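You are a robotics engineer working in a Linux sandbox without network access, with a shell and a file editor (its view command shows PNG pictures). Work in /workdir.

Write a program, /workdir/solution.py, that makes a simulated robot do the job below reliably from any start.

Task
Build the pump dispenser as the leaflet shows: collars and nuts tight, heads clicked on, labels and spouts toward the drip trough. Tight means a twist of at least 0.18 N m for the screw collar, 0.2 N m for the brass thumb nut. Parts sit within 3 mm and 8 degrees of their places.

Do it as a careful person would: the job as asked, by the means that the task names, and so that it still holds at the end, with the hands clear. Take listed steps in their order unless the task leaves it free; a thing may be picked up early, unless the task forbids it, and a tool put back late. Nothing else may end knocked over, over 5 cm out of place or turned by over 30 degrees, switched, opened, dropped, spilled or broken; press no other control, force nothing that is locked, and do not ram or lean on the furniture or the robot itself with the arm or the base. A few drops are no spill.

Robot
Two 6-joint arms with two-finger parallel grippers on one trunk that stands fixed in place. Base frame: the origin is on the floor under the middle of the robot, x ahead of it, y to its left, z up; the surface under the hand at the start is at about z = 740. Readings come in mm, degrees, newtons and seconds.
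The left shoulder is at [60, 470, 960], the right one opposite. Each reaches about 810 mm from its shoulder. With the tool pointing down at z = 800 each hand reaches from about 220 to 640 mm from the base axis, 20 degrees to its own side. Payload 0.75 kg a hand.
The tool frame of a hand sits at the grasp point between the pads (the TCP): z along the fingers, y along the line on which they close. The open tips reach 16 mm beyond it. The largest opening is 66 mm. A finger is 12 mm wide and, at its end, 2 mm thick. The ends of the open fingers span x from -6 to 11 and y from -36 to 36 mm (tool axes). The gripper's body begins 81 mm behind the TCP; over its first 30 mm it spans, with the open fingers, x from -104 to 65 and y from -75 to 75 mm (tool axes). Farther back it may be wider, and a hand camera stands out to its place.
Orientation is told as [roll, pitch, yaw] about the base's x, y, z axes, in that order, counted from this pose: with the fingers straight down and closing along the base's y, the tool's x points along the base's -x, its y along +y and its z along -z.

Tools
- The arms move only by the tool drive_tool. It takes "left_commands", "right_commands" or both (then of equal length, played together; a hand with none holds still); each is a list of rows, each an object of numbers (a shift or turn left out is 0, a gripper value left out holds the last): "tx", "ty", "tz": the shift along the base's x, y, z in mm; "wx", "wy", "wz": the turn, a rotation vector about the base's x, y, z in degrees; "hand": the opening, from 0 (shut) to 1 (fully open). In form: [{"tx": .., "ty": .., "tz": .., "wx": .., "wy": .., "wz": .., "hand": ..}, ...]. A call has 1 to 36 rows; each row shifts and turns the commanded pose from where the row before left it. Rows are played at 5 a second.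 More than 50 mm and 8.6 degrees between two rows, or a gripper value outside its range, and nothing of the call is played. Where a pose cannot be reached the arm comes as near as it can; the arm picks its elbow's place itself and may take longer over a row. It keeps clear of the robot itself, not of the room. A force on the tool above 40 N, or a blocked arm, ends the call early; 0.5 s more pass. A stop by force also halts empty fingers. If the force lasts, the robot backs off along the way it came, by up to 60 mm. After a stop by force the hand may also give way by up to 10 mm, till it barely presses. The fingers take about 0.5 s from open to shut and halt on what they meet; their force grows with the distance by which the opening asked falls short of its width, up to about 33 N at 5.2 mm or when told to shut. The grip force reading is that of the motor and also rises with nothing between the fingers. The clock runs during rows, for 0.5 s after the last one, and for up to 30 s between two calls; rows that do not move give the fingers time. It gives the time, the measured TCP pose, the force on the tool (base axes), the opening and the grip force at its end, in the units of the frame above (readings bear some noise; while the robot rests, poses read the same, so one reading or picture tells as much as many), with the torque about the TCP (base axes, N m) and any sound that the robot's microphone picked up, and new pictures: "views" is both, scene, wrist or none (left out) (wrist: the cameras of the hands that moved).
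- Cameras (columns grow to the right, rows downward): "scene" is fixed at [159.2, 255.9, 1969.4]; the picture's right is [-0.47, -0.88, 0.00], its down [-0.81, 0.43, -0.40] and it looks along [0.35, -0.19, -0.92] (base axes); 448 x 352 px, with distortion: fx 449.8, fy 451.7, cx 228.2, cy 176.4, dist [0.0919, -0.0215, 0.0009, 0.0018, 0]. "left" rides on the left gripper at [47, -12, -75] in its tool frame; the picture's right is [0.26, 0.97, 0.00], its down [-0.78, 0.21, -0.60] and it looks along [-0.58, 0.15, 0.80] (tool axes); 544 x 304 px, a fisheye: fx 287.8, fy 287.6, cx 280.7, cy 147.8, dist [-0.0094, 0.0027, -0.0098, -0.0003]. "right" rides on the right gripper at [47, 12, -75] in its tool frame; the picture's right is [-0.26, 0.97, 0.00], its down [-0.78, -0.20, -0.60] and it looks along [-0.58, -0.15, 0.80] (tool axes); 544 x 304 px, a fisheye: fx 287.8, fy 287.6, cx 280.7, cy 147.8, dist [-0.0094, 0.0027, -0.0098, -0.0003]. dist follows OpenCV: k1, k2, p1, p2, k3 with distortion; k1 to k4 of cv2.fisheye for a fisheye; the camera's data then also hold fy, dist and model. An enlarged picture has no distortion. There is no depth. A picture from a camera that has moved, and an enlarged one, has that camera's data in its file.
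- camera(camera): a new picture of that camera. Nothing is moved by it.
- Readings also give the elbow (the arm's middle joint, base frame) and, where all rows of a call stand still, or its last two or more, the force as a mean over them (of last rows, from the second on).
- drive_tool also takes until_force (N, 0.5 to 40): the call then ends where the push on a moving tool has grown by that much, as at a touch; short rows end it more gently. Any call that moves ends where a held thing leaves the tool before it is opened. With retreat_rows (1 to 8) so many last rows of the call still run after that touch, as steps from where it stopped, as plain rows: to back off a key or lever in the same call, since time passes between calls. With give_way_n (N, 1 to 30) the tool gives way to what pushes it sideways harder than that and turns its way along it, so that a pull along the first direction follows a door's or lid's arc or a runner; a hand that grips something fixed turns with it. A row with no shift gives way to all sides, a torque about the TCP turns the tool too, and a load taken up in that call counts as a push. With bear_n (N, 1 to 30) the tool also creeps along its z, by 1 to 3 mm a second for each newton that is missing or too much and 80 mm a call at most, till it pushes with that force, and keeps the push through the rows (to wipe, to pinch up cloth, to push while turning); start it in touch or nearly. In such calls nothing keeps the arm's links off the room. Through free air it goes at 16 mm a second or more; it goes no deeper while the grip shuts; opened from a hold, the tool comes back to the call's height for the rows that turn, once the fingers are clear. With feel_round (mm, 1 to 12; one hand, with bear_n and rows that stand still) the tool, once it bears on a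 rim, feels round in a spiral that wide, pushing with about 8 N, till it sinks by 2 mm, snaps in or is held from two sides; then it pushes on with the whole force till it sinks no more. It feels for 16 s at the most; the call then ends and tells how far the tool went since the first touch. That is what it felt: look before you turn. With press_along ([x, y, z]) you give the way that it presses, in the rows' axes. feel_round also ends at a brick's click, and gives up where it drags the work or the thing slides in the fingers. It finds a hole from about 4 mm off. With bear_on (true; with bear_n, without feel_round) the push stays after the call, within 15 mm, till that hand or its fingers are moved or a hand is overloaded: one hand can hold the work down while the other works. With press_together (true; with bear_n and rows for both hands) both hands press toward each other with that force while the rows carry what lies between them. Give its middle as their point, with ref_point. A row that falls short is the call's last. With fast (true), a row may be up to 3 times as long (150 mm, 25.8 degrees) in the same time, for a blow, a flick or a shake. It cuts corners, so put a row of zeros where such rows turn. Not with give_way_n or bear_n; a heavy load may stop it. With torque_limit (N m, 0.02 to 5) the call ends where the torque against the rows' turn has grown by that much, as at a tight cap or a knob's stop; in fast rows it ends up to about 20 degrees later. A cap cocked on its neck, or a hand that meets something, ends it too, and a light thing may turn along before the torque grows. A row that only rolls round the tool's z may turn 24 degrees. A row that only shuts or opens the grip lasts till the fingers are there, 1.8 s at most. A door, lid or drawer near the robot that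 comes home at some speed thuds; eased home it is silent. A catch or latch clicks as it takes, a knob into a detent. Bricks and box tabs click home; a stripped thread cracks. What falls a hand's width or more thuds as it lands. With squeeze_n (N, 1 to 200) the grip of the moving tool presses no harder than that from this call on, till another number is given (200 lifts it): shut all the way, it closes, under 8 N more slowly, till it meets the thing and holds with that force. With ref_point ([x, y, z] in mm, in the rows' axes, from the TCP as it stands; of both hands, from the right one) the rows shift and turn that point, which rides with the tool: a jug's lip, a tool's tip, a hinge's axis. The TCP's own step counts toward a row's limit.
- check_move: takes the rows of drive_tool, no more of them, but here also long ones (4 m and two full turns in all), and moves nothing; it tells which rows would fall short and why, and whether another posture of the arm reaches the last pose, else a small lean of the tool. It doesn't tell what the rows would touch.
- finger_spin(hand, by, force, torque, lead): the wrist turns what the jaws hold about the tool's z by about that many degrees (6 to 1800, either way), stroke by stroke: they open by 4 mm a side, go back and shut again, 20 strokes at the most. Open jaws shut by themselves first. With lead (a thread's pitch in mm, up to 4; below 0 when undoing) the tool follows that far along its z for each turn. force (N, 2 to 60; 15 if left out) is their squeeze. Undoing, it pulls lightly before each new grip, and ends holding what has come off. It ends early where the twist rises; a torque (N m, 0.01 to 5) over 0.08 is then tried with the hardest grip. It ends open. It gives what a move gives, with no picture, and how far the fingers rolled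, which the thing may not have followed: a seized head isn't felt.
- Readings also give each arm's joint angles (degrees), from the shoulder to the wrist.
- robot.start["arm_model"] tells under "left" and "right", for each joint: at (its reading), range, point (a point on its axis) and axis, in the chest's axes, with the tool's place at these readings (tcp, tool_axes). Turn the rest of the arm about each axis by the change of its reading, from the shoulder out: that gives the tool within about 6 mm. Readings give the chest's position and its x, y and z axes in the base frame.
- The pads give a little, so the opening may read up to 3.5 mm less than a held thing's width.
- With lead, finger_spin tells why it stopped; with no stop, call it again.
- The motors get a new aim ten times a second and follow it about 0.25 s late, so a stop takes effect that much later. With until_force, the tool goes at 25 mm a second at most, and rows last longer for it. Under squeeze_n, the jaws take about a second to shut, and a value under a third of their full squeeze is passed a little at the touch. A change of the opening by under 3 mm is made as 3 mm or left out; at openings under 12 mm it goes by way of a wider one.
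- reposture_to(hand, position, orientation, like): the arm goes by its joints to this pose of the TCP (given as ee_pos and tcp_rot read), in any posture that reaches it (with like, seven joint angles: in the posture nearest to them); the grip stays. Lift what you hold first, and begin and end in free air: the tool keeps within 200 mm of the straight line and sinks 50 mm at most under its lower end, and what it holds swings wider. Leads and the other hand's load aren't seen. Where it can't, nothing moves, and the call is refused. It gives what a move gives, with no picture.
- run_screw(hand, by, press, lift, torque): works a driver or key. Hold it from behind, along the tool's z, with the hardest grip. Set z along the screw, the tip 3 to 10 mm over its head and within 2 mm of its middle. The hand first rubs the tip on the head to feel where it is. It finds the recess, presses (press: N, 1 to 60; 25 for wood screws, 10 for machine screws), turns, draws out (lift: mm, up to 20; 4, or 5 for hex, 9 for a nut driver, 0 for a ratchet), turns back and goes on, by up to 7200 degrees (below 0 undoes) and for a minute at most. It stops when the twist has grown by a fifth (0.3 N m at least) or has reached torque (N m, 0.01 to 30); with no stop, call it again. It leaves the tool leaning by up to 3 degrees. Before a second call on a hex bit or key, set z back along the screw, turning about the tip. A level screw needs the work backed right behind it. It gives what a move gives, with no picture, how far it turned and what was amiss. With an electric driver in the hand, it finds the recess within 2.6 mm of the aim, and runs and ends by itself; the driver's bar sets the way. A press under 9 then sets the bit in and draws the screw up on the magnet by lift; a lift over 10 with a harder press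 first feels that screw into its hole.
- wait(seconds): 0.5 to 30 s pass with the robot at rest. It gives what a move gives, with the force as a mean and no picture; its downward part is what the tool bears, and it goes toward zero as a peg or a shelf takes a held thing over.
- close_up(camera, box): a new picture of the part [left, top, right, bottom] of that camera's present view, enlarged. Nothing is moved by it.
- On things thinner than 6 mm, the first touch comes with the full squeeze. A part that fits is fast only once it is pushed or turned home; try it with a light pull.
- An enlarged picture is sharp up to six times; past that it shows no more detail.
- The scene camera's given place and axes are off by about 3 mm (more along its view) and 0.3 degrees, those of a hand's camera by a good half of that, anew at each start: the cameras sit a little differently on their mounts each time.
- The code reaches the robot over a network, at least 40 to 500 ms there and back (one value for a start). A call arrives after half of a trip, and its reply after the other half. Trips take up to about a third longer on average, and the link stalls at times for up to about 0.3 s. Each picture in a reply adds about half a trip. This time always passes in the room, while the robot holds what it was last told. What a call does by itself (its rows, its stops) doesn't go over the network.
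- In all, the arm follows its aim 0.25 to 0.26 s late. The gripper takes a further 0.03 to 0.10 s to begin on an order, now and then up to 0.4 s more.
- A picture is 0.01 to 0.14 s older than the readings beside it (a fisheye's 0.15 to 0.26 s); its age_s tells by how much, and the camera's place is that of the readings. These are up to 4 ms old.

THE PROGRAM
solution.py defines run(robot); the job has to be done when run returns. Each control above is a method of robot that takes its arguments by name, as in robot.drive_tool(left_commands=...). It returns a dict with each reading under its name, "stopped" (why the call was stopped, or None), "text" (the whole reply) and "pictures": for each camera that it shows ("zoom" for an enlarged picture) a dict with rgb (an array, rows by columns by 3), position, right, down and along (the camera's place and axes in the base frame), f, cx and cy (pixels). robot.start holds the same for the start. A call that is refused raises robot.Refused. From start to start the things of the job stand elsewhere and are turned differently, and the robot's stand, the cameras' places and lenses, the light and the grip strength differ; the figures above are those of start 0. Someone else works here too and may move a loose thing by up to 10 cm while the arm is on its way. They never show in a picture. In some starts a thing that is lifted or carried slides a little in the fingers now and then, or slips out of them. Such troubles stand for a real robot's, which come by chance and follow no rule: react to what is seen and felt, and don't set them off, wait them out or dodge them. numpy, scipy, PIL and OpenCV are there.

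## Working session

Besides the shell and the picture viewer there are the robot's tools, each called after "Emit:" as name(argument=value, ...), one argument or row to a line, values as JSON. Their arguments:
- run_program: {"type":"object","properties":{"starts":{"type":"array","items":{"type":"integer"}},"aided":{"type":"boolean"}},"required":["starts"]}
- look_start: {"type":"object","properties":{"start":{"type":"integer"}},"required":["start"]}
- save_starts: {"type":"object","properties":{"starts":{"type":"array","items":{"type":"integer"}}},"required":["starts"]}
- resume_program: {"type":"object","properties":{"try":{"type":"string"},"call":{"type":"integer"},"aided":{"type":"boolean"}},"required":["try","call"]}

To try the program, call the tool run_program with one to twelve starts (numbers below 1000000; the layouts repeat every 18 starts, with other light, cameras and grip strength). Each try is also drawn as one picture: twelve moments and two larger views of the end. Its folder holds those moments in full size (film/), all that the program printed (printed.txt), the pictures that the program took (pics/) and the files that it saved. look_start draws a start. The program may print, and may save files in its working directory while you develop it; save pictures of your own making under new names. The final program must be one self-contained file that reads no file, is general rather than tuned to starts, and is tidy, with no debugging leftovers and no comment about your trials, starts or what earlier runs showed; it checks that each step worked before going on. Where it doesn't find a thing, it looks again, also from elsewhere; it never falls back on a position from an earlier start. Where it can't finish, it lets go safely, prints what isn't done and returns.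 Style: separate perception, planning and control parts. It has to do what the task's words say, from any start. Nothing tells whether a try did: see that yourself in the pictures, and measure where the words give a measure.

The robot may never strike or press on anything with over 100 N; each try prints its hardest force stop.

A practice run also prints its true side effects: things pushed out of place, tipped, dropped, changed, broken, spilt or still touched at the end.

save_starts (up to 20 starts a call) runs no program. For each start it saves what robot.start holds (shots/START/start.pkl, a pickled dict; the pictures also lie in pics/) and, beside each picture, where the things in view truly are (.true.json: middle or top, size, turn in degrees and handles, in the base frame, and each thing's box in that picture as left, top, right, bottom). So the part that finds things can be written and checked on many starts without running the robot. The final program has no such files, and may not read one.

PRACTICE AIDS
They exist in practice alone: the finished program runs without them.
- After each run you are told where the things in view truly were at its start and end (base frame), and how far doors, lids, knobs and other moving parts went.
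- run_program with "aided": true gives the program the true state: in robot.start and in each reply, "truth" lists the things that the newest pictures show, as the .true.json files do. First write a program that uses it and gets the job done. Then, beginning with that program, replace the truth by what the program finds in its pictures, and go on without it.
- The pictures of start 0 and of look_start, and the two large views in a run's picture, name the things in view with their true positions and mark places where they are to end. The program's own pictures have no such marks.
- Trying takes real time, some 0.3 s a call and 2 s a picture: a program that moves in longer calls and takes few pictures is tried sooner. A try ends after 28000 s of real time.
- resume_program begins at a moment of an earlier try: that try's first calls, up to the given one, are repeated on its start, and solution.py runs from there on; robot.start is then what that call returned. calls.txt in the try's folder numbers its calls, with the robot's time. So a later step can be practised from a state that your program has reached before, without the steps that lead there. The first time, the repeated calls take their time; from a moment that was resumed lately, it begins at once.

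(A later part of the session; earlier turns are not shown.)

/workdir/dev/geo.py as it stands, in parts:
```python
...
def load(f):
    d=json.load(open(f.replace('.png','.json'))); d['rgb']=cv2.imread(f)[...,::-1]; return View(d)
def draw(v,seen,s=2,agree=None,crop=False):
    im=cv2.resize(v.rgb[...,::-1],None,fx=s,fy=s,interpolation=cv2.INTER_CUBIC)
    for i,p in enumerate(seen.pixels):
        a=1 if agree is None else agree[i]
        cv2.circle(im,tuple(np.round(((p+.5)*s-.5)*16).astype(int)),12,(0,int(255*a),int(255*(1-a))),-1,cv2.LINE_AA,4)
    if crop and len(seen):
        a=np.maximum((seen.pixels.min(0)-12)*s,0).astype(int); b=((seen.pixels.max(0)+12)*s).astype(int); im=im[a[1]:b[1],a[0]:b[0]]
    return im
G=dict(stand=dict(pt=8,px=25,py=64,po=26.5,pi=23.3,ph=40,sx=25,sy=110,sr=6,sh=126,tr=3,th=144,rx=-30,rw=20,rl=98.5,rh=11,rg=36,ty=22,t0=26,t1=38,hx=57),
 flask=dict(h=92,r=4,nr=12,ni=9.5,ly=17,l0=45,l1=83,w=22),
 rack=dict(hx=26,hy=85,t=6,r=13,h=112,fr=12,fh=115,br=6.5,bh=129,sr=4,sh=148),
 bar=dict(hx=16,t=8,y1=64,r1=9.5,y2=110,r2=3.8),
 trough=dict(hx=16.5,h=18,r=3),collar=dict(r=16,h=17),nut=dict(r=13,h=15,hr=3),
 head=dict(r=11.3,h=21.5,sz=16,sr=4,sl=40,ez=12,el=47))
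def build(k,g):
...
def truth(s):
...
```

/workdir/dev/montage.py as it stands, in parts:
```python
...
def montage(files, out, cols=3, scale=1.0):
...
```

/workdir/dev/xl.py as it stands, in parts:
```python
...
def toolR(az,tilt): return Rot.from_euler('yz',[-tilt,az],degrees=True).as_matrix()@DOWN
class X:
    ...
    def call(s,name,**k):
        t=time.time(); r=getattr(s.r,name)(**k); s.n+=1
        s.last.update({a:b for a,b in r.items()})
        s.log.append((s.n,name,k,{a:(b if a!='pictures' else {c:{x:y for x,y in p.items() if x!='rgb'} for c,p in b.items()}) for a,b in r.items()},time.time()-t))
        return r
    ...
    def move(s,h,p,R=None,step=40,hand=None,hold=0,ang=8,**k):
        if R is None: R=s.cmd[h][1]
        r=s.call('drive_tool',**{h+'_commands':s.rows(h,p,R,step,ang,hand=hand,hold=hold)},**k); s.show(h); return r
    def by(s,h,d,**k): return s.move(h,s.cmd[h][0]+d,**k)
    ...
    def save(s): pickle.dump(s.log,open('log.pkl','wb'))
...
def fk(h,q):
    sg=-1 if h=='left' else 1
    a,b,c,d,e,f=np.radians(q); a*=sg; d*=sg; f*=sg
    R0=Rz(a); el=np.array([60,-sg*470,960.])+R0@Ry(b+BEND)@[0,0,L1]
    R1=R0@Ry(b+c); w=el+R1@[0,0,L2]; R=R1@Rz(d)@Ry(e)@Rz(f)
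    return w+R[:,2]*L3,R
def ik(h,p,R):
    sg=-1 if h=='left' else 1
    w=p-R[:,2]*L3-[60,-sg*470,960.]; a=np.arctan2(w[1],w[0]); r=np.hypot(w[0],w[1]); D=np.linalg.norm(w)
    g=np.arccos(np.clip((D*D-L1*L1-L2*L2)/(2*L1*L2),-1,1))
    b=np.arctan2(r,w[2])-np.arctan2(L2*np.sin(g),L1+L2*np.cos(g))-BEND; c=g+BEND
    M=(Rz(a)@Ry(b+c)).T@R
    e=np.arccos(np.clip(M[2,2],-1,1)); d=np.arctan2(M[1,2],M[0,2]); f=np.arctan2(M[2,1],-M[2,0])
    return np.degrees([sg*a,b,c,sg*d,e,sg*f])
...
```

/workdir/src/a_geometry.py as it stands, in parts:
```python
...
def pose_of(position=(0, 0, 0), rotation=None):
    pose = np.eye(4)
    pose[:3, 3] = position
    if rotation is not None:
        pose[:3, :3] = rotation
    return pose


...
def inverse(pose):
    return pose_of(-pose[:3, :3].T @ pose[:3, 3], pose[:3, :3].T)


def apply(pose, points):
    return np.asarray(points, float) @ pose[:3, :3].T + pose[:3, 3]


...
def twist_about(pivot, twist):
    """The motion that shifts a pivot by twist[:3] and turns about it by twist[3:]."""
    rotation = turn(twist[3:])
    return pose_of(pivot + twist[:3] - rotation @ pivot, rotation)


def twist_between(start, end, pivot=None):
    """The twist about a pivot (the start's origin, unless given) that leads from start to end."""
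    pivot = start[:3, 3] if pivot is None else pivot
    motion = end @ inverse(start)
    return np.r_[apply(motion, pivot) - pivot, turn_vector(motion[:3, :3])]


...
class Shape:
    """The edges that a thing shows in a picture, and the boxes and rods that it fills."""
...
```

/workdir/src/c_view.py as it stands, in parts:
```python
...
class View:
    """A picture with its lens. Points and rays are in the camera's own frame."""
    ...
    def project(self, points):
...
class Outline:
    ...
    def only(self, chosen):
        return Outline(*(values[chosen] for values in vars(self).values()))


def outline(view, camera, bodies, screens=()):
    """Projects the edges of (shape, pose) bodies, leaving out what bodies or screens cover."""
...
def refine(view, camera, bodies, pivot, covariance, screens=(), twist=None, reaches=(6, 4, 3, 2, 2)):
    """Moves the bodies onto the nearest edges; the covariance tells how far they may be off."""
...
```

View /workdir/view/a.png

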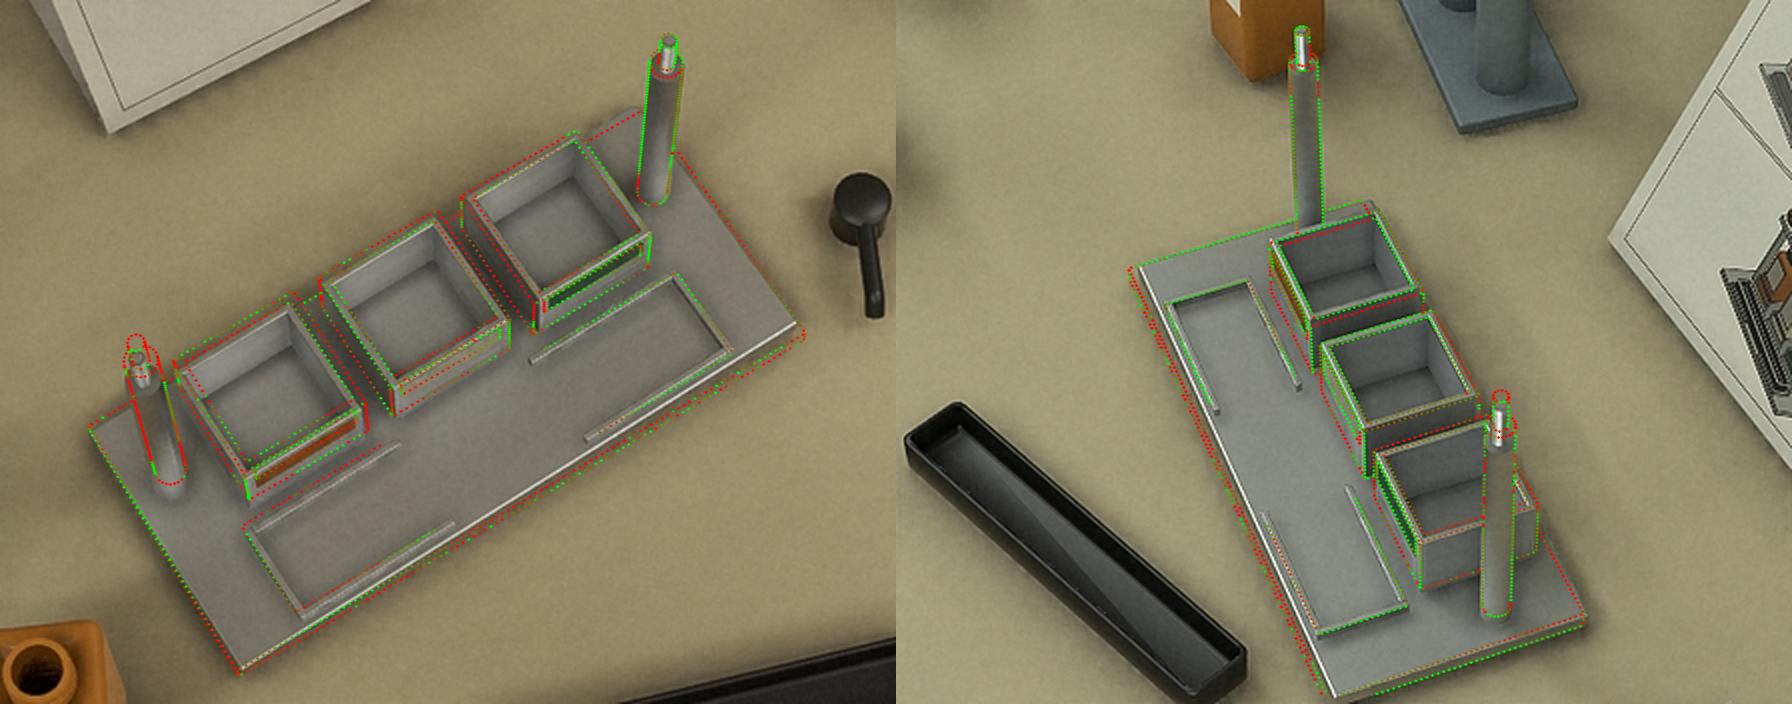

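```bash
cd /workdir; cat >> src/c_view.py <<'E'
DIRECTIONS = 12


def edge_maps(view):
    """How clearly each pixel lies near an edge of each direction: any edge, then dark to bright."""
    if not hasattr(view, "maps"):
        du, dv = (cv2.Sobel(view.lab, cv2.CV_32F, *order, scale=1 / 8) for order in ((1, 0), (0, 1)))
        uu, vv, uv = (du * du).sum(2), (dv * dv).sum(2), (du * dv).sum(2)
        strength = np.sqrt(np.hypot(uu - vv, 2 * uv))
        crest = strength / (cv2.dilate(strength, np.ones((5, 5))) + 1e-3)
        clarity = np.clip((strength - 0.5) / (strength + 0.7), 0, 1) * crest
        angle, light_angle = 0.5 * np.arctan2(2 * uv, uu - vv), np.arctan2(dv[..., 0], du[..., 0])
        light = np.hypot(du[..., 0], dv[..., 0])
        light = light / (light + 3) * crest
        steps = (np.arange(2 * DIRECTIONS) * np.pi / DIRECTIONS).astype(np.float32)
        layers = [clarity * np.square(np.square(np.square(np.cos(angle - a)))) for a in steps[:DIRECTIONS]]
        layers += [light * np.square(np.square(np.maximum(np.cos(light_angle - a), 0))) for a in steps]
        view.maps = np.stack([np.pad(np.where(view.hidden, np.float32(0.1),
                                              cv2.blur(cv2.dilate(layer, np.ones((3, 3))), (3, 3))),
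                                     1, constant_values=0.1) for layer in layers])
    return view.maps


def search(view, camera, bodies, pivot, spans, variants=(np.zeros(6),), screens=(), keep=3):
    """Tries each variant twist with all shares (-1 to 1) of the two span twists; gives the best."""
    maps, to_camera, found = edge_maps(view), inverse(camera), []
    for variant in variants:
        motion = twist_about(pivot, variant)
        seen = outline(view, camera, [(shape, motion @ pose) for shape, pose in bodies], screens)
        if len(seen) < 8:
            continue
        seen = seen.only(np.unique(np.linspace(0, len(seen) - 1, 350).astype(int)))
        flows = [10 * (view.project(apply(to_camera @ twist_about(pivot, span / 10), seen.points)) - seen.pixels)
                 for span in spans]
        counts = [int(np.clip(np.median(np.linalg.norm(flow, axis=1)) / 2, 1, 35)) for flow in flows]
        a, b = np.meshgrid(*(np.linspace(-1, 1, 2 * count + 1, dtype=np.float32) for count in counts))
        u, v = (np.clip(seen.pixels[:, i] + 1.5 + a[..., None] * flows[0][:, i] + b[..., None] * flows[1][:, i],
                        0, view.size[i] + 1).astype(int) for i in (0, 1))
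        facing = seen.normals * np.where(seen.polarity < 0, -1, 1)[:, None]
        layer = np.round(np.arctan2(facing[:, 1], facing[:, 0]) * DIRECTIONS / np.pi).astype(int)
        layer = np.where(seen.polarity == 0, layer % DIRECTIONS, DIRECTIONS + layer % (2 * DIRECTIONS))
        score = maps[layer, v, u].sum(2) / np.float32(len(seen) + 5)
        for i, j in np.argwhere((score >= cv2.dilate(score, np.ones((5, 5)))) & (score > 0.8 * score.max())):
            found.append((score[i, j], variant + a[i, j] * spans[0] + b[i, j] * spans[1]))
    return [twist for _, twist in sorted(found, key=lambda item: -item[0])[:keep]]


def match(view, camera, bodies, pivot, covariance, spans, variants=(np.zeros(6),), screens=(), keep=3):
    """A wide search, then the best of the refined candidates."""
    twists = search(view, camera, bodies, pivot, np.array(spans, float), variants, screens, keep)
    return max((refine(view, camera, bodies, pivot, covariance, screens, twist) for twist in twists or [None]),
               key=lambda result: result.quality)


E
cat dev/xl.py - > solution.py <<'E'
def jrows(x,h,qs):
    rows=[]
    for q in qs:
        p,R=fk(h,q); rows+=x.rows(h,p,R,step=49,ang=8.5)
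    return rows
def jline(x,h,q1,n):
    q0=ik(h,*x.cmd[h]); return [q0+(np.array(q1)-q0)*(i+1)/n for i in range(n)]
def run(robot):
    x=X(robot)
    def zoom(h,P,size):
        c=x.pic[h]; d=np.array(P)-c['position']; a,b,z=d@c['right'],d@c['down'],d@c['along']; r=np.hypot(a,b); th=np.arctan2(r,z)
        u=c['cx']+c['f']*th*a/r; v=c['cy']+c['f']*th*b/r; r=size/2*c['f']/np.linalg.norm(d)+15
        print('zoom',round(u),round(v),round(r))
        try: x.call('close_up',camera=h,box=[int(max(0,u-r)),int(max(0,v-r)),int(min(543,u+r)),int(min(303,v+r))])
        except Exception as e: print(e)
    x.pic={}
    def look(h,P,az,tilt,dist,size=None):
        R=toolR(az,tilt); cam=np.array([47,-12 if h=='left' else 12,-75.]); d=np.array([-.42,.12 if h=='left' else -.12,.9])
        r=x.move(h,np.array(P)-R@(cam+dist*d),R,views='wrist',hold=2); x.pic[h]=r['pictures'][h]
        if size: zoom(h,P,size)
    try:
        for o in (1,.75,.5,.25,.1,1):
            r=x.call('drive_tool',left_commands=x.rows('left',[420,600,900],toolR(0,-20),hand=o,hold=3),right_commands=None,views='wrist') if 0 else x.move('left',[420,600,900],toolR(0,-20),hand=o,hold=3,views='wrist')
        for o in (1,.5,1): x.move('right',[400,-560,900],toolR(0,-20),hand=o,hold=3,views='wrist')
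        look('right',[358,-360,747],20,0,170,40); look('right',[358,-360,747],20,35,170,40)
        x.by('right',[0,0,60])
        look('right',[327,-158,747],45,0,170,45); look('right',[327,-158,747],45,30,170,45)
        x.by('right',[0,0,60])
        look('right',[510,-194,751],10,0,170,70); look('right',[510,-194,751],65,25,190,70)
        x.by('right',[0,0,60])
        look('right',[641,-311,762],10,10,260,200); look('right',[641,-311,762],50,10,260,200)
        look('right',[573,53,790],50,15,330,260); look('right',[598,-57,860],50,35,170,60)
        look('right',[405,40,750],50,10,260,200)
        x.move('right',[300,-400,1000],toolR(0,0))
        x.by('left',[0,0,100])
        look('left',[674,331,830],-10,25,280,180); look('left',[670,391,868],-10,45,170,60)
        x.by('left',[0,0,60])
        look('left',[511,243,810],-40,15,240,130); look('left',[437,247,810],0,25,220,130)
        x.by('left',[0,0,60])
        look('left',[573,53,790],-40,5,330,260); look('left',[573,53,790],-10,15,280,260); look('left',[573,53,760],0,0,200,200); look('left',[590,165,860],0,35,170,60)
    finally:
        x.save()
E
```

```text
(no output)
```

Emit:
run_program(
  starts=[0],
)

```text
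start 0: the program ran to its end; ended at 68 s after 54 calls; force stops 0; side effects: none; picture: runs/007_start0/film.png
truly, at the start (base frame, mm): dispenser stand middle [573.0, 53.0, 812.0], turned -85.0 degrees; drip trough middle [405.0, 40.0, 749.0], turned -104.0 degrees; shampoo flask middle [511.0, 243.0, 793.0], turned -111.0 degrees; dip tube middle [670.0, 391.0, 821.0], turned -85.0 degrees; conditioner flask middle [437.0, 247.0, 793.0], turned -67.0 degrees; dip tube middle [674.0, 331.0, 821.0], turned -85.0 degrees; body wash flask middle [589.0, 296.0, 793.0], turned -93.0 degrees; dip tube middle [679.0, 271.0, 821.0], turned -85.0 degrees; locking bar middle [641.0, -311.0, 762.0], turned -94.0 degrees; screw collar middle [396.0, -146.0, 748.0], turned -64.0 degrees; pump head middle [541.0, -118.0, 751.0], turned -113.0 degrees; screw collar middle [433.0, -206.0, 748.0], turned -99.0 degrees; pump head middle [510.0, -194.0, 751.0], turned -115.0 degrees; screw collar middle [327.0, -158.0, 748.0], turned -59.0 degrees; pump head middle [423.0, -276.0, 751.0], turned -108.0 degrees; brass thumb nut middle [358.0, -360.0, 747.0], turned -124.0 degrees
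truly, at the end (base frame, mm): dispenser stand middle [573.0, 53.0, 812.0], turned -85.0 degrees; drip trough middle [405.0, 40.0, 749.0], turned -104.0 degrees; shampoo flask middle [511.0, 243.0, 793.0], turned -111.0 degrees; dip tube middle [670.0, 391.0, 821.0], turned -85.0 degrees; conditioner flask middle [437.0, 247.0, 793.0], turned -67.0 degrees; dip tube middle [674.0, 331.0, 821.0], turned -85.0 degrees; body wash flask middle [589.0, 296.0, 793.0], turned -93.0 degrees; dip tube middle [679.0, 271.0, 821.0], turned -85.0 degrees; locking bar middle [641.0, -311.0, 762.0], turned -94.0 degrees; screw collar middle [396.0, -146.0, 748.0], turned -64.0 degrees; pump head middle [541.0, -118.0, 751.0], turned -113.0 degrees; screw collar middle [433.0, -206.0, 748.0], turned -99.0 degrees; pump head middle [510.0, -194.0, 751.0], turned -115.0 degrees; screw collar middle [327.0, -158.0, 748.0], turned -59.0 degrees; pump head middle [423.0, -276.0, 751.0], turned -108.0 degrees; brass thumb nut middle [358.0, -360.0, 747.0], turned -124.0 degrees
 [-5.1  3.2 -5.5] [-2.4  3.6  1. ] F [0.2, 0.8, -3.9] [0.05, -0.07, 0.05] w 66.0 0.1 
25 t 36.3 right cmd [ 550.2 -307.5  907.8] err [-2.3  3.9  1.8] [0.2 3.2 1. ] F [-8.7, -2.6, -1.1] [-0.01, -0.02, 0.08] w 66.0 0.1 
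zoom 272 106 124
27 t 38.6 right cmd [ 569.2 -366.7  907.8] err [-2.   4.7  1.3] [-1.4  3.4  0.2] F [-9.9, -1.7, -0.6] [-0.06, -0.09, -0.08] w 66.0 0.1 
zoom 270 105 125
29 t 41.5 right cmd [458.1 -41.1 980.7] err [1.2 1.  1.6] [-2.   3.3  0.8] F [-10.0, -10.6, -3.1] [0.12, -0.01, 0.13] w 66.0 0.0 
zoom 276 106 128
31 t 43.4 right cmd [ 550.  -101.2  909.9] err [  2.3   1.9 -10.6] [-2.4  3.9  0.5] F [9.3, 6.1, -0.1] [-0.06, 0.09, -0.04] w 66.0 0.0 
zoom 279 118 68
33 t 45.7 right cmd [333.2 -15.7 895.8] err [ 2.3 -1.8  2.4] [-2.   2.7  0.6] F [-3.9, -8.6, -0.8] [0.05, -0.01, 0.12] w 66.0 0.0 
zoom 280 103 124
35 t 48.5 right cmd [ 300. -400. 1000.] err [7.2 2.7 5.9] [ 0.9  2.9 -0.2] F [4.5, 3.0, 1.5] [0.0, -0.11, -0.09] w 66.0 0.2 
36 t 49.6 left cmd [ 420.  600. 1000.] err [-2.4 -2.7 -8.8] [0.  1.2 0. ] F [0.1, -0.5, -3.9] [0.03, -0.13, 0.07] w 65.8 0.0 
37 t 52.2 left cmd [533.6 333.8 960.6] err [-0.6  0.5  3.4] [ 0.6 -0.1 -0. ] F [0.7, -0.2, 3.2] [0.03, 0.1, -0.05] w 65.8 0.0 
zoom 282 92 106
39 t 53.9 left cmd [597.2 395.3 905.9] err [-2.9 -0.3  2.5] [ 0.6 -0.   0.7] F [0.7, -1.8, 3.8] [0.0, 0.13, 0.02] w 65.8 0.0 
zoom 282 93 65
41 t 55.0 left cmd [597.2 395.3 965.9] err [ -5.2   0.8 -15.3] [1.1 1.7 0.4] F [-0.3, -0.2, -4.9] [0.02, -0.07, -0.01] w 65.8 0.0 
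42 t 57.2 left cmd [432.4 287.  932.3] err [-0.8  5.3 -5.2] [0.9 0.4 0.7] F [3.0, -1.8, -1.8] [0.02, -0.08, 0.05] w 65.8 0.0 
zoom 275 104 93
44 t 59.5 left cmd [343.9 232.6 902.3] err [-1.6  2.4  3.9] [ 1.  -0.6  0.5] F [2.1, -1.4, 2.0] [-0.08, 0.05, -0.07] w 65.8 0.1 
zoom 278 90 99
46 t 60.5 left cmd [343.9 232.6 962.3] err [-4.4  3.4 -7.3] [2.2 0.6 0.4] F [-0.1, -0.1, -4.4] [-0.08, -0.08, 0.01] w 65.8 0.1 
47 t 62.7 left cmd [ 470.5  102.9 1003.2] err [-0.9 -0.6 -4.4] [ 1.2 -0.2  0.5] F [-11.4, 9.2, -3.6] [-0.06, -0.07, 0.13] w 65.8 0.0 
zoom 280 98 129
49 t 64.6 left cmd [457.   51.5 942.7] err [-2.3  0.9 -0.7] [ 1.4 -0.2 -0.1] F [1.0, -0.9, 3.4] [0.05, 0.09, -0.05] w 65.8 0.0 
zoom 278 96 148
51 t 65.8 left cmd [536.  41. 865.] err [-41.    9.   31.4] [ 1.2 -7.3 -4.5] F [-7.6, 8.5, -0.3] [-0.02, -0.09, 0.09] w 65.8 0.1 
zoom 268 96 132
53 t 68.0 left cmd [525.3 156.6 909.9] err [-39.    7.3  25. ] [ 4.4 -6.7 -3.7] F [6.3, -6.6, -0.1] [0.1, 0.09, 0.02] w 65.8 0.1 
zoom 272 69 55
```

```bash
cd /workdir; d=$(ls -d runs/* | tail -1); cp -r $d/pics keep/r007; cp $d/log.pkl keep/r007/
cat > dev/m2.py <<'E'
import sys,cv2,numpy as np
# m2.py out cols width height files : fits each picture in a cell
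out,cols,W,H=sys.argv[1],*map(int,sys.argv[2:5]); fs=sys.argv[5:]
M=np.zeros((-(-len(fs)//cols)*H,cols*W,3),np.uint8)
for k,f in enumerate(fs):
    i=cv2.imread(f); s=min(W/i.shape[1],H/i.shape[0]); i=cv2.resize(i,(int(i.shape[1]*s),int(i.shape[0]*s)),interpolation=cv2.INTER_AREA if s<1 else cv2.INTER_CUBIC)
    cv2.putText(i,f.split('/')[-1][:-4],(3,12),0,0.45,(0,255,255),1); M[k//cols*H:k//cols*H+i.shape[0],k%cols*W:k%cols*W+i.shape[1]]=i
cv2.imwrite(out,M)
E
python3 dev/m2.py view/a.png 5 330 300 keep/r007/*zoom.png;  python3 dev/m2.py view/b.png 2 816 456 keep/r007/00{1,3,5}_left.png keep/r007/007_right.png; ls keep/r007 | grep png | grep -v zoom | tr '\n' ' '
```

```text
000_left.png 000_right.png 000_scene.png 001_left.png 002_left.png 003_left.png 005_left.png 006_left.png 007_left.png 009_right.png 010_right.png 012_right.png 013_right.png 015_right.png 019_right.png 021_right.png 025_right.png 027_right.png 031_right.png 033_right.png 036_right.png 038_right.png 040_right.png 045_left.png 048_left.png 051_left.png 054_left.png 057_left.png 060_left.png 062_left.png 064_left.png [ WARN:0@0.040] global loadsave.cpp:275 findDecoder imread_('keep/r007/007_right.png'): can't open/read file: check file path/integrity
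Traceback (most recent call last):
  File "/workdir/dev/m2.py", line 6, in <module>
    i=cv2.imread(f); s=min(W/i.shape[1],H/i.shape[0]); i=cv2.resize(i,(int(i.shape[1]*s),int(i.shape[0]*s)),interpolation=cv2.INTER_AREA if s<1 else cv2.INTER_CUBIC)
                             ^^^^^^^
AttributeError: 'NoneType' object has no attribute 'shape'
```

View /workdir/view/a.png

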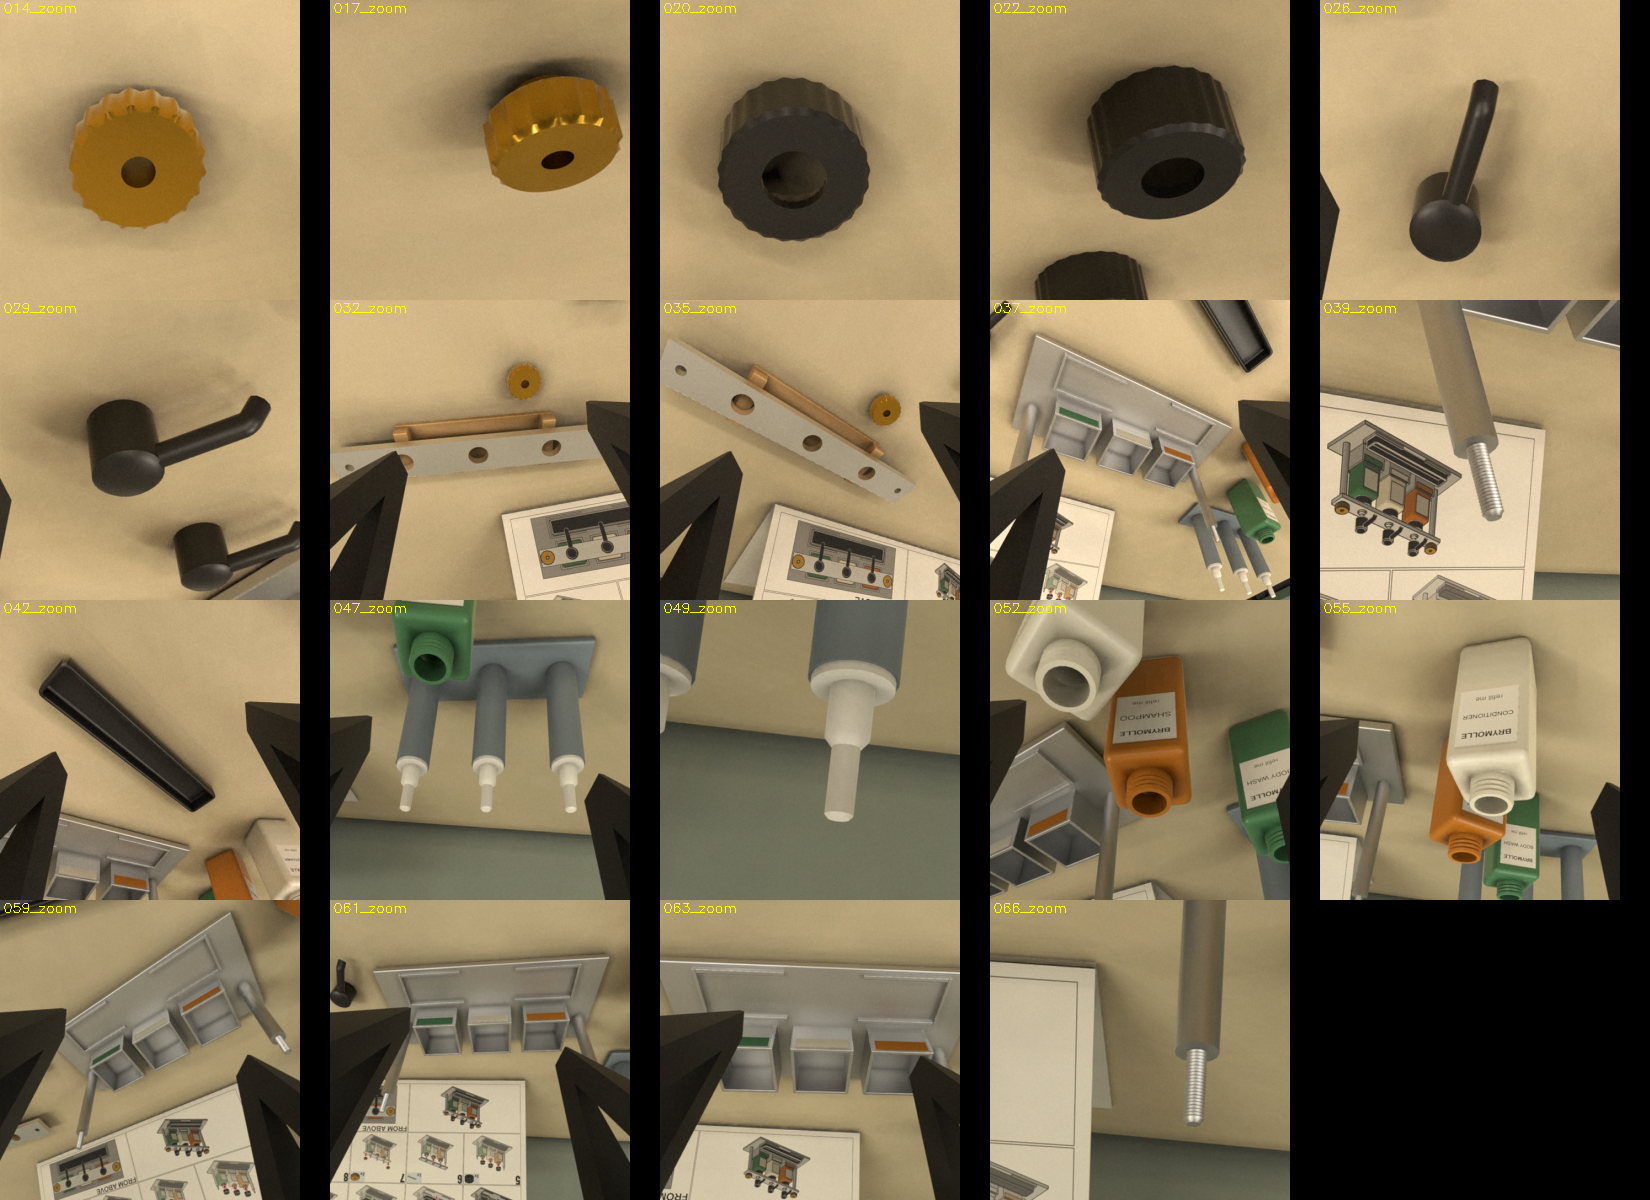

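```bash
cd /workdir; python3 - <<'E'
import pickle
L=pickle.load(open('keep/r007/log.pkl','rb'))
for n,name,k,r,t in L:
    ex=[l for l in r['text'].split('\n') if not l.startswith(('left_','right_','time','chest','taken','left joints','right joints'))]
    if ex: print(n,r['stopped'],ex)
E
grep -v zoom runs/007_start0/printed.txt | sed -n '6,13p' | cut -c1-110; python3 dev/m2.py view/b.png 2 816 456 keep/r007/00{1,3,6}_left.png keep/r007/009_right.png
```

```text
11 None ['5.36 times; it has an f, cx and cy of its own']
13 None ['5.28 times; it has an f, cx and cy of its own']
16 None ['5.01 times; it has an f, cx and cy of its own']
17 None ["right hand out of reach, approached as far as the arm can: row 4 (row 4: the arm can't take that pose from this posture; short by 4.0 mm and 3.0 degrees)"]
18 None ['4.88 times; it has an f, cx and cy of its own']
21 None ['3.45 times; it has an f, cx and cy of its own']
23 None ['3.71 times; it has an f, cx and cy of its own']
26 None ['1.84 times; it has an f, cx and cy of its own']
28 None ['1.82 times; it has an f, cx and cy of its own']
30 None ['1.78 times; it has an f, cx and cy of its own']
32 None ['3.79 times; it has an f, cx and cy of its own']
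34 None ['1.83 times; it has an f, cx and cy of its own']
38 None ['2.19 times; it has an f, cx and cy of its own']
40 None ['3.89 times; it has an f, cx and cy of its own']
43 None ['2.58 times; it has an f, cx and cy of its own']
45 None ['2.39 times; it has an f, cx and cy of its own']
48 None ['1.75 times; it has an f, cx and cy of its own']
50 None ['1.49 times; it has an f, cx and cy of its own']
51 None ['left hand out of reach, approached as far as the arm can: row 2 (row 2: the arm is stretched; short by 17.0 mm and 3.0 degrees)']
52 None ['1.71 times; it has an f, cx and cy of its own']
54 None ['4.39 times; it has an f, cx and cy of its own']
6 t 10.6 left cmd [420. 600. 900.] err [-2.  -1.8  1.4] [ 0.7  0.1 -0.4] F [-4.3, -0.2, 0.2] [-0.05, -0.1, -0.
7 t 14.2 right cmd [ 400. -560.  900.] err [-3.3  3.3  2.8] [ 1.1  0.1 -0.4] F [-7.0, 1.2, -0.4] [0.01, -0.14,
8 t 15.8 right cmd [ 400. -560.  900.] err [-2.6  3.   3.3] [ 1.1  0.1 -0.3] F [-5.2, 2.1, 0.6] [-0.05, -0.01,
9 t 17.4 right cmd [ 400. -560.  900.] err [-2.6  2.9  3.3] [ 1.1  0.1 -0.3] F [-5.8, 1.8, -0.6] [-0.09, 0.04,
10 t 19.6 right cmd [ 332.2 -360.5  825. ] err [-1.1 -5.4  2.2] [ 0.8  0.8 -0. ] F [5.7, 2.1, -2.2] [-0.01, 0.
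12 t 21.7 right cmd [ 294.3 -374.2  796.9] err [-0.4 -2.5  7.4] [ 0.9 -0.4  0.5] F [1.4, -0.2, 3.3] [-0.06, 0.
14 t 22.8 right cmd [ 294.3 -374.2  856.9] err [-5.5 -4.3  1. ] [0.7 0.6 0.8] F [-1.6, 0.5, -3.2] [0.04, -0.05
15 t 25.0 right cmd [ 303.8 -169.3  825. ] err [-6.3 -4.7  4.6] [ 0.4  0.7 -0.4] F [-3.5, -4.6, 1.4] [0.08, -0
```

View /workdir/view/b.png

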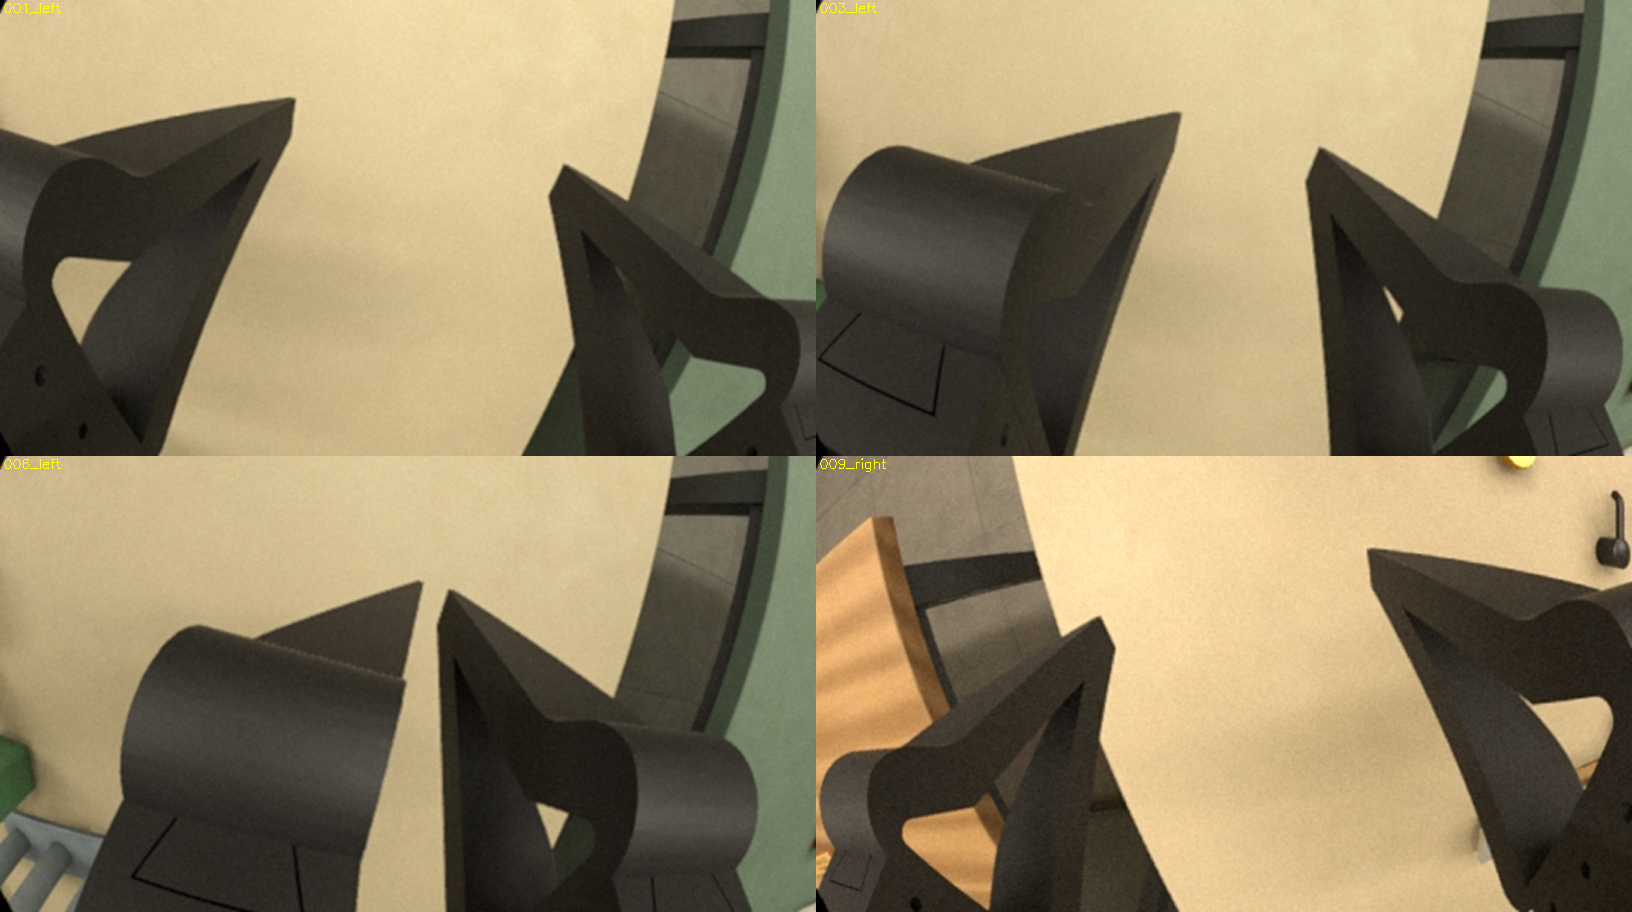

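```bash
cd /workdir
cat > dev/fing.py <<'E'
exec(open('/workdir/dev/geo.py').read())
from scipy.optimize import least_squares
L=pickle.load(open('keep/r007/log.pkl','rb'))
DOWN=np.diag([-1.,1.,-1.])
def tool(r,h): return pose_of(r[h+'_ee_pos'],Rotation.from_euler('xyz',r[h+'_tcp_rot'],degrees=True).as_matrix()@DOWN)
M={}
for h in('left','right'):
    ms=[]
    for n,name,k,r,t in L:
        if h in r['pictures']:
            p=r['pictures'][h]; ms.append(inverse(tool(r,h))@pose_of(p['position'],np.c_[p['right'],p['down'],p['along']]))
    M[h]=np.mean(ms,0); print(h,M[h].round(4).tolist(),np.std(ms,0)[:3,3])
print([(l[3]['left_width'],l[3]['right_width']) for l in L[:9]])
v=load('keep/r007/001_left.png')
def tri(obs):
    def res(p): return np.concatenate([v.project(apply(inverse(M['left']),[[p[0],s*(p[1]+w/2)+p[3],p[2]]]))[0]-(np.array(px)+.5)/1.5+.5 for w,s,px in obs])
    r=least_squares(res,[0,0,0,0]); return r.x,np.abs(r.fun).max().round(1)
print('near',tri([(66,-1,(295,98)),(66,1,(565,164)),(33,-1,(365,112)),(33,1,(504,147)),(6.6,-1,(423,126)),(6.6,1,(449,133))]))
print('far',tri([(66,-1,(292,135)),(66,1,(549,196)),(33,-1,(359,150)),(33,1,(490,182)),(6.6,1,(437,170))]))
print('concave',tri([(66,-1,(142,177)),(66,1,(712,294)),(33,1,(632,278)),(6.6,1,(546,261))]))
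print('knuck in',tri([(66,-1,(95,157)),(33,-1,(250,190)),(33,1,(690,285)),(6.6,-1,(405,225)),(6.6,1,(595,265))]))
print('knuck out',tri([(33,-1,(90,146)),(33,1,(775,292)),(6.6,-1,(200,169)),(6.6,1,(715,274))]))
print('knuck side',tri([(33,-1,(8,275)),(33,1,(797,385)),(6.6,-1,(123,343)),(6.6,1,(750,388))]))
print('knuck lowin',tri([(6.6,-1,(361,400)),(6.6,1,(630,400)),(33,-1,(186,335)),(33,1,(722,395))]))
def line(obs,A,z):
    def res(p):
        o=[]
        for w,s,px in obs:
            P=np.linspace(A,[p[0],p[1],z],400); P[:,1]=s*(P[:,1]+w/2)+A0
            o.append(np.linalg.norm(v.project(apply(inverse(M['left']),P))-((np.array(px)+.5)/1.5-.5),axis=1).min())
        return o
    r=least_squares(res,[0,5],diff_step=.05,x_scale=1); return r.x,np.round(r.fun,1)
f=tri([(66,-1,(292,135)),(66,1,(549,196)),(33,-1,(359,150)),(33,1,(490,182)),(6.6,1,(437,170))])[0]; A0=f[3]
n=tri([(66,-1,(295,98)),(66,1,(565,164)),(33,-1,(365,112)),(33,1,(504,147)),(6.6,-1,(423,126)),(6.6,1,(449,133))])[0]
print('faredge',line([(66,-1,(161,455)),(66,1,(575,345)),(33,-1,(260,455)),(33,1,(515,455)),(6.6,1,(446,455))],f[:3],-70))
print('outedge',line([(66,-1,(60,146)),(66,1,(770,300)),(33,-1,(156,163)),(33,1,(712,285)),(6.6,-1,(255,183)),(6.6,1,(614,242))],n[:3]+[0,1,0],-70))
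E
python3 dev/fing.py
```

```text
left [[0.2556, -0.776, -0.5766, 48.2542], [0.9668, 0.2061, 0.1512, -11.9922], [0.0015, -0.5961, 0.8029, -75.0322], [0.0, 0.0, 0.0, 1.0]] [0.14 0.09 0.15]
right [[-0.2565, -0.7763, -0.5758, 47.2101], [0.9665, -0.2052, -0.154, 13.0305], [0.0014, -0.596, 0.803, -76.3085], [0.0, 0.0, 0.0, 1.0]] [0.13 0.18 0.16]
[(66.0, 66.0), (49.9, 66.0), (32.9, 66.0), (17.0, 66.0), (6.0, 66.0), (65.8, 66.0), (65.8, 66.0), (65.8, 32.9), (65.8, 66.0)]
near (array([10.1 , -0.16, 14.43,  1.46]), np.float64(0.5))
far (array([ 0.16, -0.33, 14.69,  1.68]), np.float64(1.0))
concave (array([ 20.27,   5.73, -38.62,   1.32]), np.float64(0.7))
knuck in (array([ 27.23,   5.93, -46.58,   1.37]), np.float64(1.0))
knuck out (array([ 27.54,  24.68, -45.05,   1.71]), np.float64(3.4))
knuck side (array([ 23.58,  24.96, -59.96,   1.9 ]), np.float64(11.0))
knuck lowin (array([ 22.31,   8.07, -59.02,   2.13]), np.float64(11.2))
faredge (array([-28.16,   7.4 ]), array([0.8, 0.7, 0.4, 0.6, 0.9]))
outedge (array([26.18, 39.75]), array([1.3, 1.1, 0.3, 1.2, 1. , 1.4]))
```

```bash
cd /workdir; cat > dev/fing2.py <<'E'
exec(open('/workdir/dev/geo.py').read())
DOWN=np.diag([-1.,1.,-1.])
def tool(r,h): return pose_of(r[h+'_ee_pos'],Rotation.from_euler('xyz',r[h+'_tcp_rot'],degrees=True).as_matrix()@DOWN)
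def fshape(w):
    s=Shape()
    for i in(-1,1):
        f=lambda x,y,z:np.array((x,i*(y+w/2),z))
        near,far,fb,ob=f(10.1,-.2,14.5),f(.1,-.3,14.6),f(-28.2,7.4,-70),f(26.2,39.7,-70); no=f(10.1,.8,14.5)
        s.line(near,far); s.line(near,far); s.line(far,far+(fb-far)*.55); s.line(no,no+(ob-no)*.45)
    return s
offs={'left':[],'right':[]}
for st in range(18):
    S=pickle.load(open(f'shots/{st}/start.pkl','rb')); o=[]
    for h in('left','right'):
        v=View(S['pictures'][h]); M=inverse(tool(S,h))@v.pose
        m=match(v,M,[(fshape(66),np.eye(4))],np.zeros(3),np.diag([3,3,3,.05,.05,.05])**2,[[6,0,0,0,0,0],[0,6,0,0,0,0]],[np.r_[0,0,z,0,0,0] for z in(-4,-2,0,2,4)])
        true=inverse(m.motion)@M; offs[h].append(np.r_[M[:3,3],true[:3,3]]); o+=[M[:3,3],true[:3,3],round(m.quality,2)]
    if st<6: print(st,*o)
for h in offs: print(h,np.mean(offs[h],0),np.std(offs[h],0))
L=pickle.load(open('keep/r007/log.pkl','rb'))
for f,l in zip((1,2,3,5,6,7),L):
    v=load(f'keep/r007/00{f}_left.png'); M=inverse(tool(l[3],'left'))@v.pose
    m=match(v,M,[(fshape(l[3]['left_width']),np.eye(4))],np.zeros(3),np.diag([3,3,3,.05,.05,.05])**2,[[6,0,0,0,0,0],[0,6,0,0,0,0]],[np.r_[0,0,z,0,0,0] for z in(-4,-2,0,2,4)])
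    print(l[3]['left_width'],(inverse(m.motion)@M)[:3,3],m.quality)
E
python3 dev/fing2.py
```

```text
0 [ 48.22 -11.98 -74.99] [ 48.39 -13.47 -75.62] 0.94 [ 47.29  12.75 -76.26] [ 47.93  12.36 -76.95] 0.76
1 [ 48.35 -11.73 -75.28] [ 48.33 -12.52 -74.68] 0.92 [ 47.27  13.23 -76.16] [ 47.82  13.5  -73.01] 0.87
2 [ 48.29 -11.87 -74.72] [ 47.1  -12.43 -75.04] 0.93 [ 47.41  13.04 -76.08] [ 47.48  12.27 -75.18] 0.82
3 [ 48.18 -11.95 -75.01] [ 48.89 -11.77 -78.94] 0.92 [ 47.22  13.   -76.31] [ 47.55  13.95 -78.2 ] 0.93
4 [ 48.2  -11.96 -74.95] [ 48.55 -11.75 -78.73] 0.91 [ 47.39  13.21 -76.49] [ 48.78  13.05 -76.24] 0.87
5 [ 48.14 -11.59 -75.04] [ 47.87 -13.32 -76.59] 0.92 [ 47.32  13.16 -76.46] [ 50.37  11.9  -76.41] 0.93
left [ 48.17 -11.91 -75.1   48.63 -12.36 -76.89] [0.12 0.17 0.15 1.07 1.13 1.49]
right [ 47.33  13.04 -76.3   47.98  12.25 -76.1 ] [0.13 0.17 0.13 1.   0.97 1.42]
66.0 [ 48.34 -13.49 -75.59] 0.8951369062320677
49.9 [ 48.15 -13.44 -75.03] 0.9408489778710588
32.9 [ 47.76 -13.26 -74.11] 0.9342399530908921
17.0 [ 46.84 -12.93 -71.88] 0.8752530664262598
6.0 [ 47.8  -13.57 -74.85] 0.6906796911037617
65.8 [ 48.34 -13.4  -75.58] 0.886325855923784
```

```bash
cd /workdir; cat >> dev/geo.py <<'E'
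DOWN=np.diag([-1.,1.,-1.])
def tool(r,h): return pose_of(r[h+'_ee_pos'],Rotation.from_euler('xyz',r[h+'_tcp_rot'],degrees=True).as_matrix()@DOWN)
MOUNT={'left':np.array([[0.2556, -0.776, -0.5766, 47.05], [0.9668, 0.2061, 0.1512, -13.45], [0.0015, -0.5961, 0.8029, -74.1], [0.0, 0.0, 0.0, 1.0]]),
'right':np.array([[-0.2565, -0.7763, -0.5758, 46.6], [0.9665, -0.2052, -0.154, 12.4], [0.0014, -0.596, 0.803, -75.4], [0.0, 0.0, 0.0, 1.0]])}
BLADE=[(8.8,-.2,16),(8.8,.8,16),(-1.2,-.3,16.1),(-29.5,7.4,-68.5),(24.9,9,-68.5),(24.9,39.7,-68.5),(-29.5,39.7,-68.5)]
KNUCKLE=[(17.7+10.5*np.cos(a),y,-50.5+10.5*np.sin(a)) for a in np.radians(range(-90,91,30)) for y in(6,25)]+[(x,y,-80) for x in(-20,18) for y in(8,34)]
def hide(v,mount,w):
    m=np.zeros(v.hidden.shape,np.uint8)
    for hull in(BLADE,KNUCKLE):
        for i in(-1,1):
            P=(np.array(hull)+[0,w/2,0])*[1,i,1]; P=((P[:,None]+P[None])/2).reshape(-1,3)
            px=np.clip(v.project(apply(inverse(mount),P)),-3000,3000)
            cv2.fillConvexPoly(m,cv2.convexHull(np.round(px).astype(np.int32)),1)
    v.hidden=cv2.dilate(m,np.ones((9,9)))>0
E
cat > dev/t2.py <<'E'
exec(open('/workdir/dev/geo.py').read())
G['stand'].update(px=26.5,sx=26.5,ph=38,sh=124,rx=-28.5,t0=24,t1=36)
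T=truth(0); B=[(build(k,G[k]),P) for k,P in T]
fs=sorted(glob.glob('keep/r007/*.png')); ims=[]; cams={}
for f in fs:
    n=f.split('/')[-1][:-4]
    if 'scene' in n or 0<int(n[:3])<13: continue
    v=load(f)
    if 'zoom' not in n:
        h=n[4:]; hide(v,MOUNT[h],66); C=v.pose; tcp=(C@inverse(MOUNT[h]))[:3,3]
        Z=np.zeros(3)
        m=match(v,C,B,C[:3,3],np.diag([8,8,8,3,3,3.])**2,[np.r_[Z,8*C[:3,0]],np.r_[Z,8*C[:3,1]]],[np.r_[d*C[:3,2],a*C[:3,2]] for a in(-4,-2,0,2,4) for d in(-8,0,8)],keep=5)
        fix=inverse(m.motion); print(n,tcp.round(),twist_between(C,fix@C,tcp),round(m.quality,2),len(m.seen))
        if n[:3] in('021','031','036','045','054','060'):
            im=draw(v,m.seen,1,m.agreement); im[v.hidden]//=2; im[v.hidden,0]+=60; ims.append(im)
    else: hide(v,MOUNT[h],66)
    cams[f]=(fix@v.pose,v.hidden)
pickle.dump(cams,open('dev/cams.pkl','wb'))
montage(ims,'view/a.png',3)
E
time python3 dev/t2.py
```

```text
000_left [ 319.  724. 1023.] [-2.45  1.24 -1.67  2.24  1.03 -2.69] 0.88 31
000_right [ 325. -136. 1043.] [-0.54  4.13  4.69  3.08  2.65 -1.79] 0.72 1876
013_right [ 330. -366.  828.] [ 0.44  1.65  1.61  2.48 -0.07 -4.48] 0.76 355
015_right [ 293. -376.  805.] [  3.55 -10.29   2.65   1.74  -0.52  -4.85] 0.71 724
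019_right [ 297. -174.  830.] [-1.29  2.41  2.07  2.69  1.57 -4.12] 0.81 894
021_right [ 279. -196.  807.] [ 4.53 -2.42  4.49  2.1   2.91 -5.61] 0.56 2613
025_right [ 483. -184.  833.] [ 1.13  1.23  1.23  3.42  1.34 -3.33] 0.81 434
027_right [ 467. -250.  822.] [ 5.75 -3.43  5.08  2.79  0.84 -4.17] 0.56 2872
031_right [ 547. -303.  910.] [ 4.13  6.56  2.96  2.42  1.52 -3.68] 0.67 742
033_right [ 566. -362.  910.] [ 4.1  -0.22  0.67  3.99  0.37 -2.47] 0.73 630
036_right [459. -40. 983.] [-2.86 -0.68  4.02  3.9   1.78 -1.4 ] 0.58 3103
038_right [ 551. -100.  899.] [ 4.28 -4.24  3.02  3.98  0.71 -3.03] 0.55 1256
040_right [334. -18. 899.] [-0.66  2.25  4.08  2.87  2.95 -2.65] 0.69 2381
045_left [532. 336. 964.] [ 3.66 -7.1   3.    3.49 -1.24 -2.96] 0.53 1799
048_left [593. 397. 908.] [-2.75 -7.94  7.09  3.45 -1.81 -2.57] 0.7 586
051_left [432. 294. 928.] [-0.17 -4.4   1.34  2.12 -2.75 -3.51] 0.59 1995
054_left [341. 236. 906.] [-1.92 -8.99  2.    1.7  -1.71 -3.94] 0.65 2388
057_left [ 470.  104. 1000.] [ 3.28 -1.66  1.87  1.1  -1.82 -2.88] 0.56 2799
060_left [454.  54. 943.] [ 2.32 -4.37  2.24  1.08 -1.67 -3.12] 0.58 2544
062_left [494.  52. 897.] [ 1.2  -4.36 -1.02  1.53 -2.34 -2.77] 0.58 1677
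064_left [485. 166. 935.] [  1.41 -12.48   2.14   3.19  -1.29  -3.04] 0.55 1513
real	0m19.161s
user	0m18.288s
sys	0m0.441s
```

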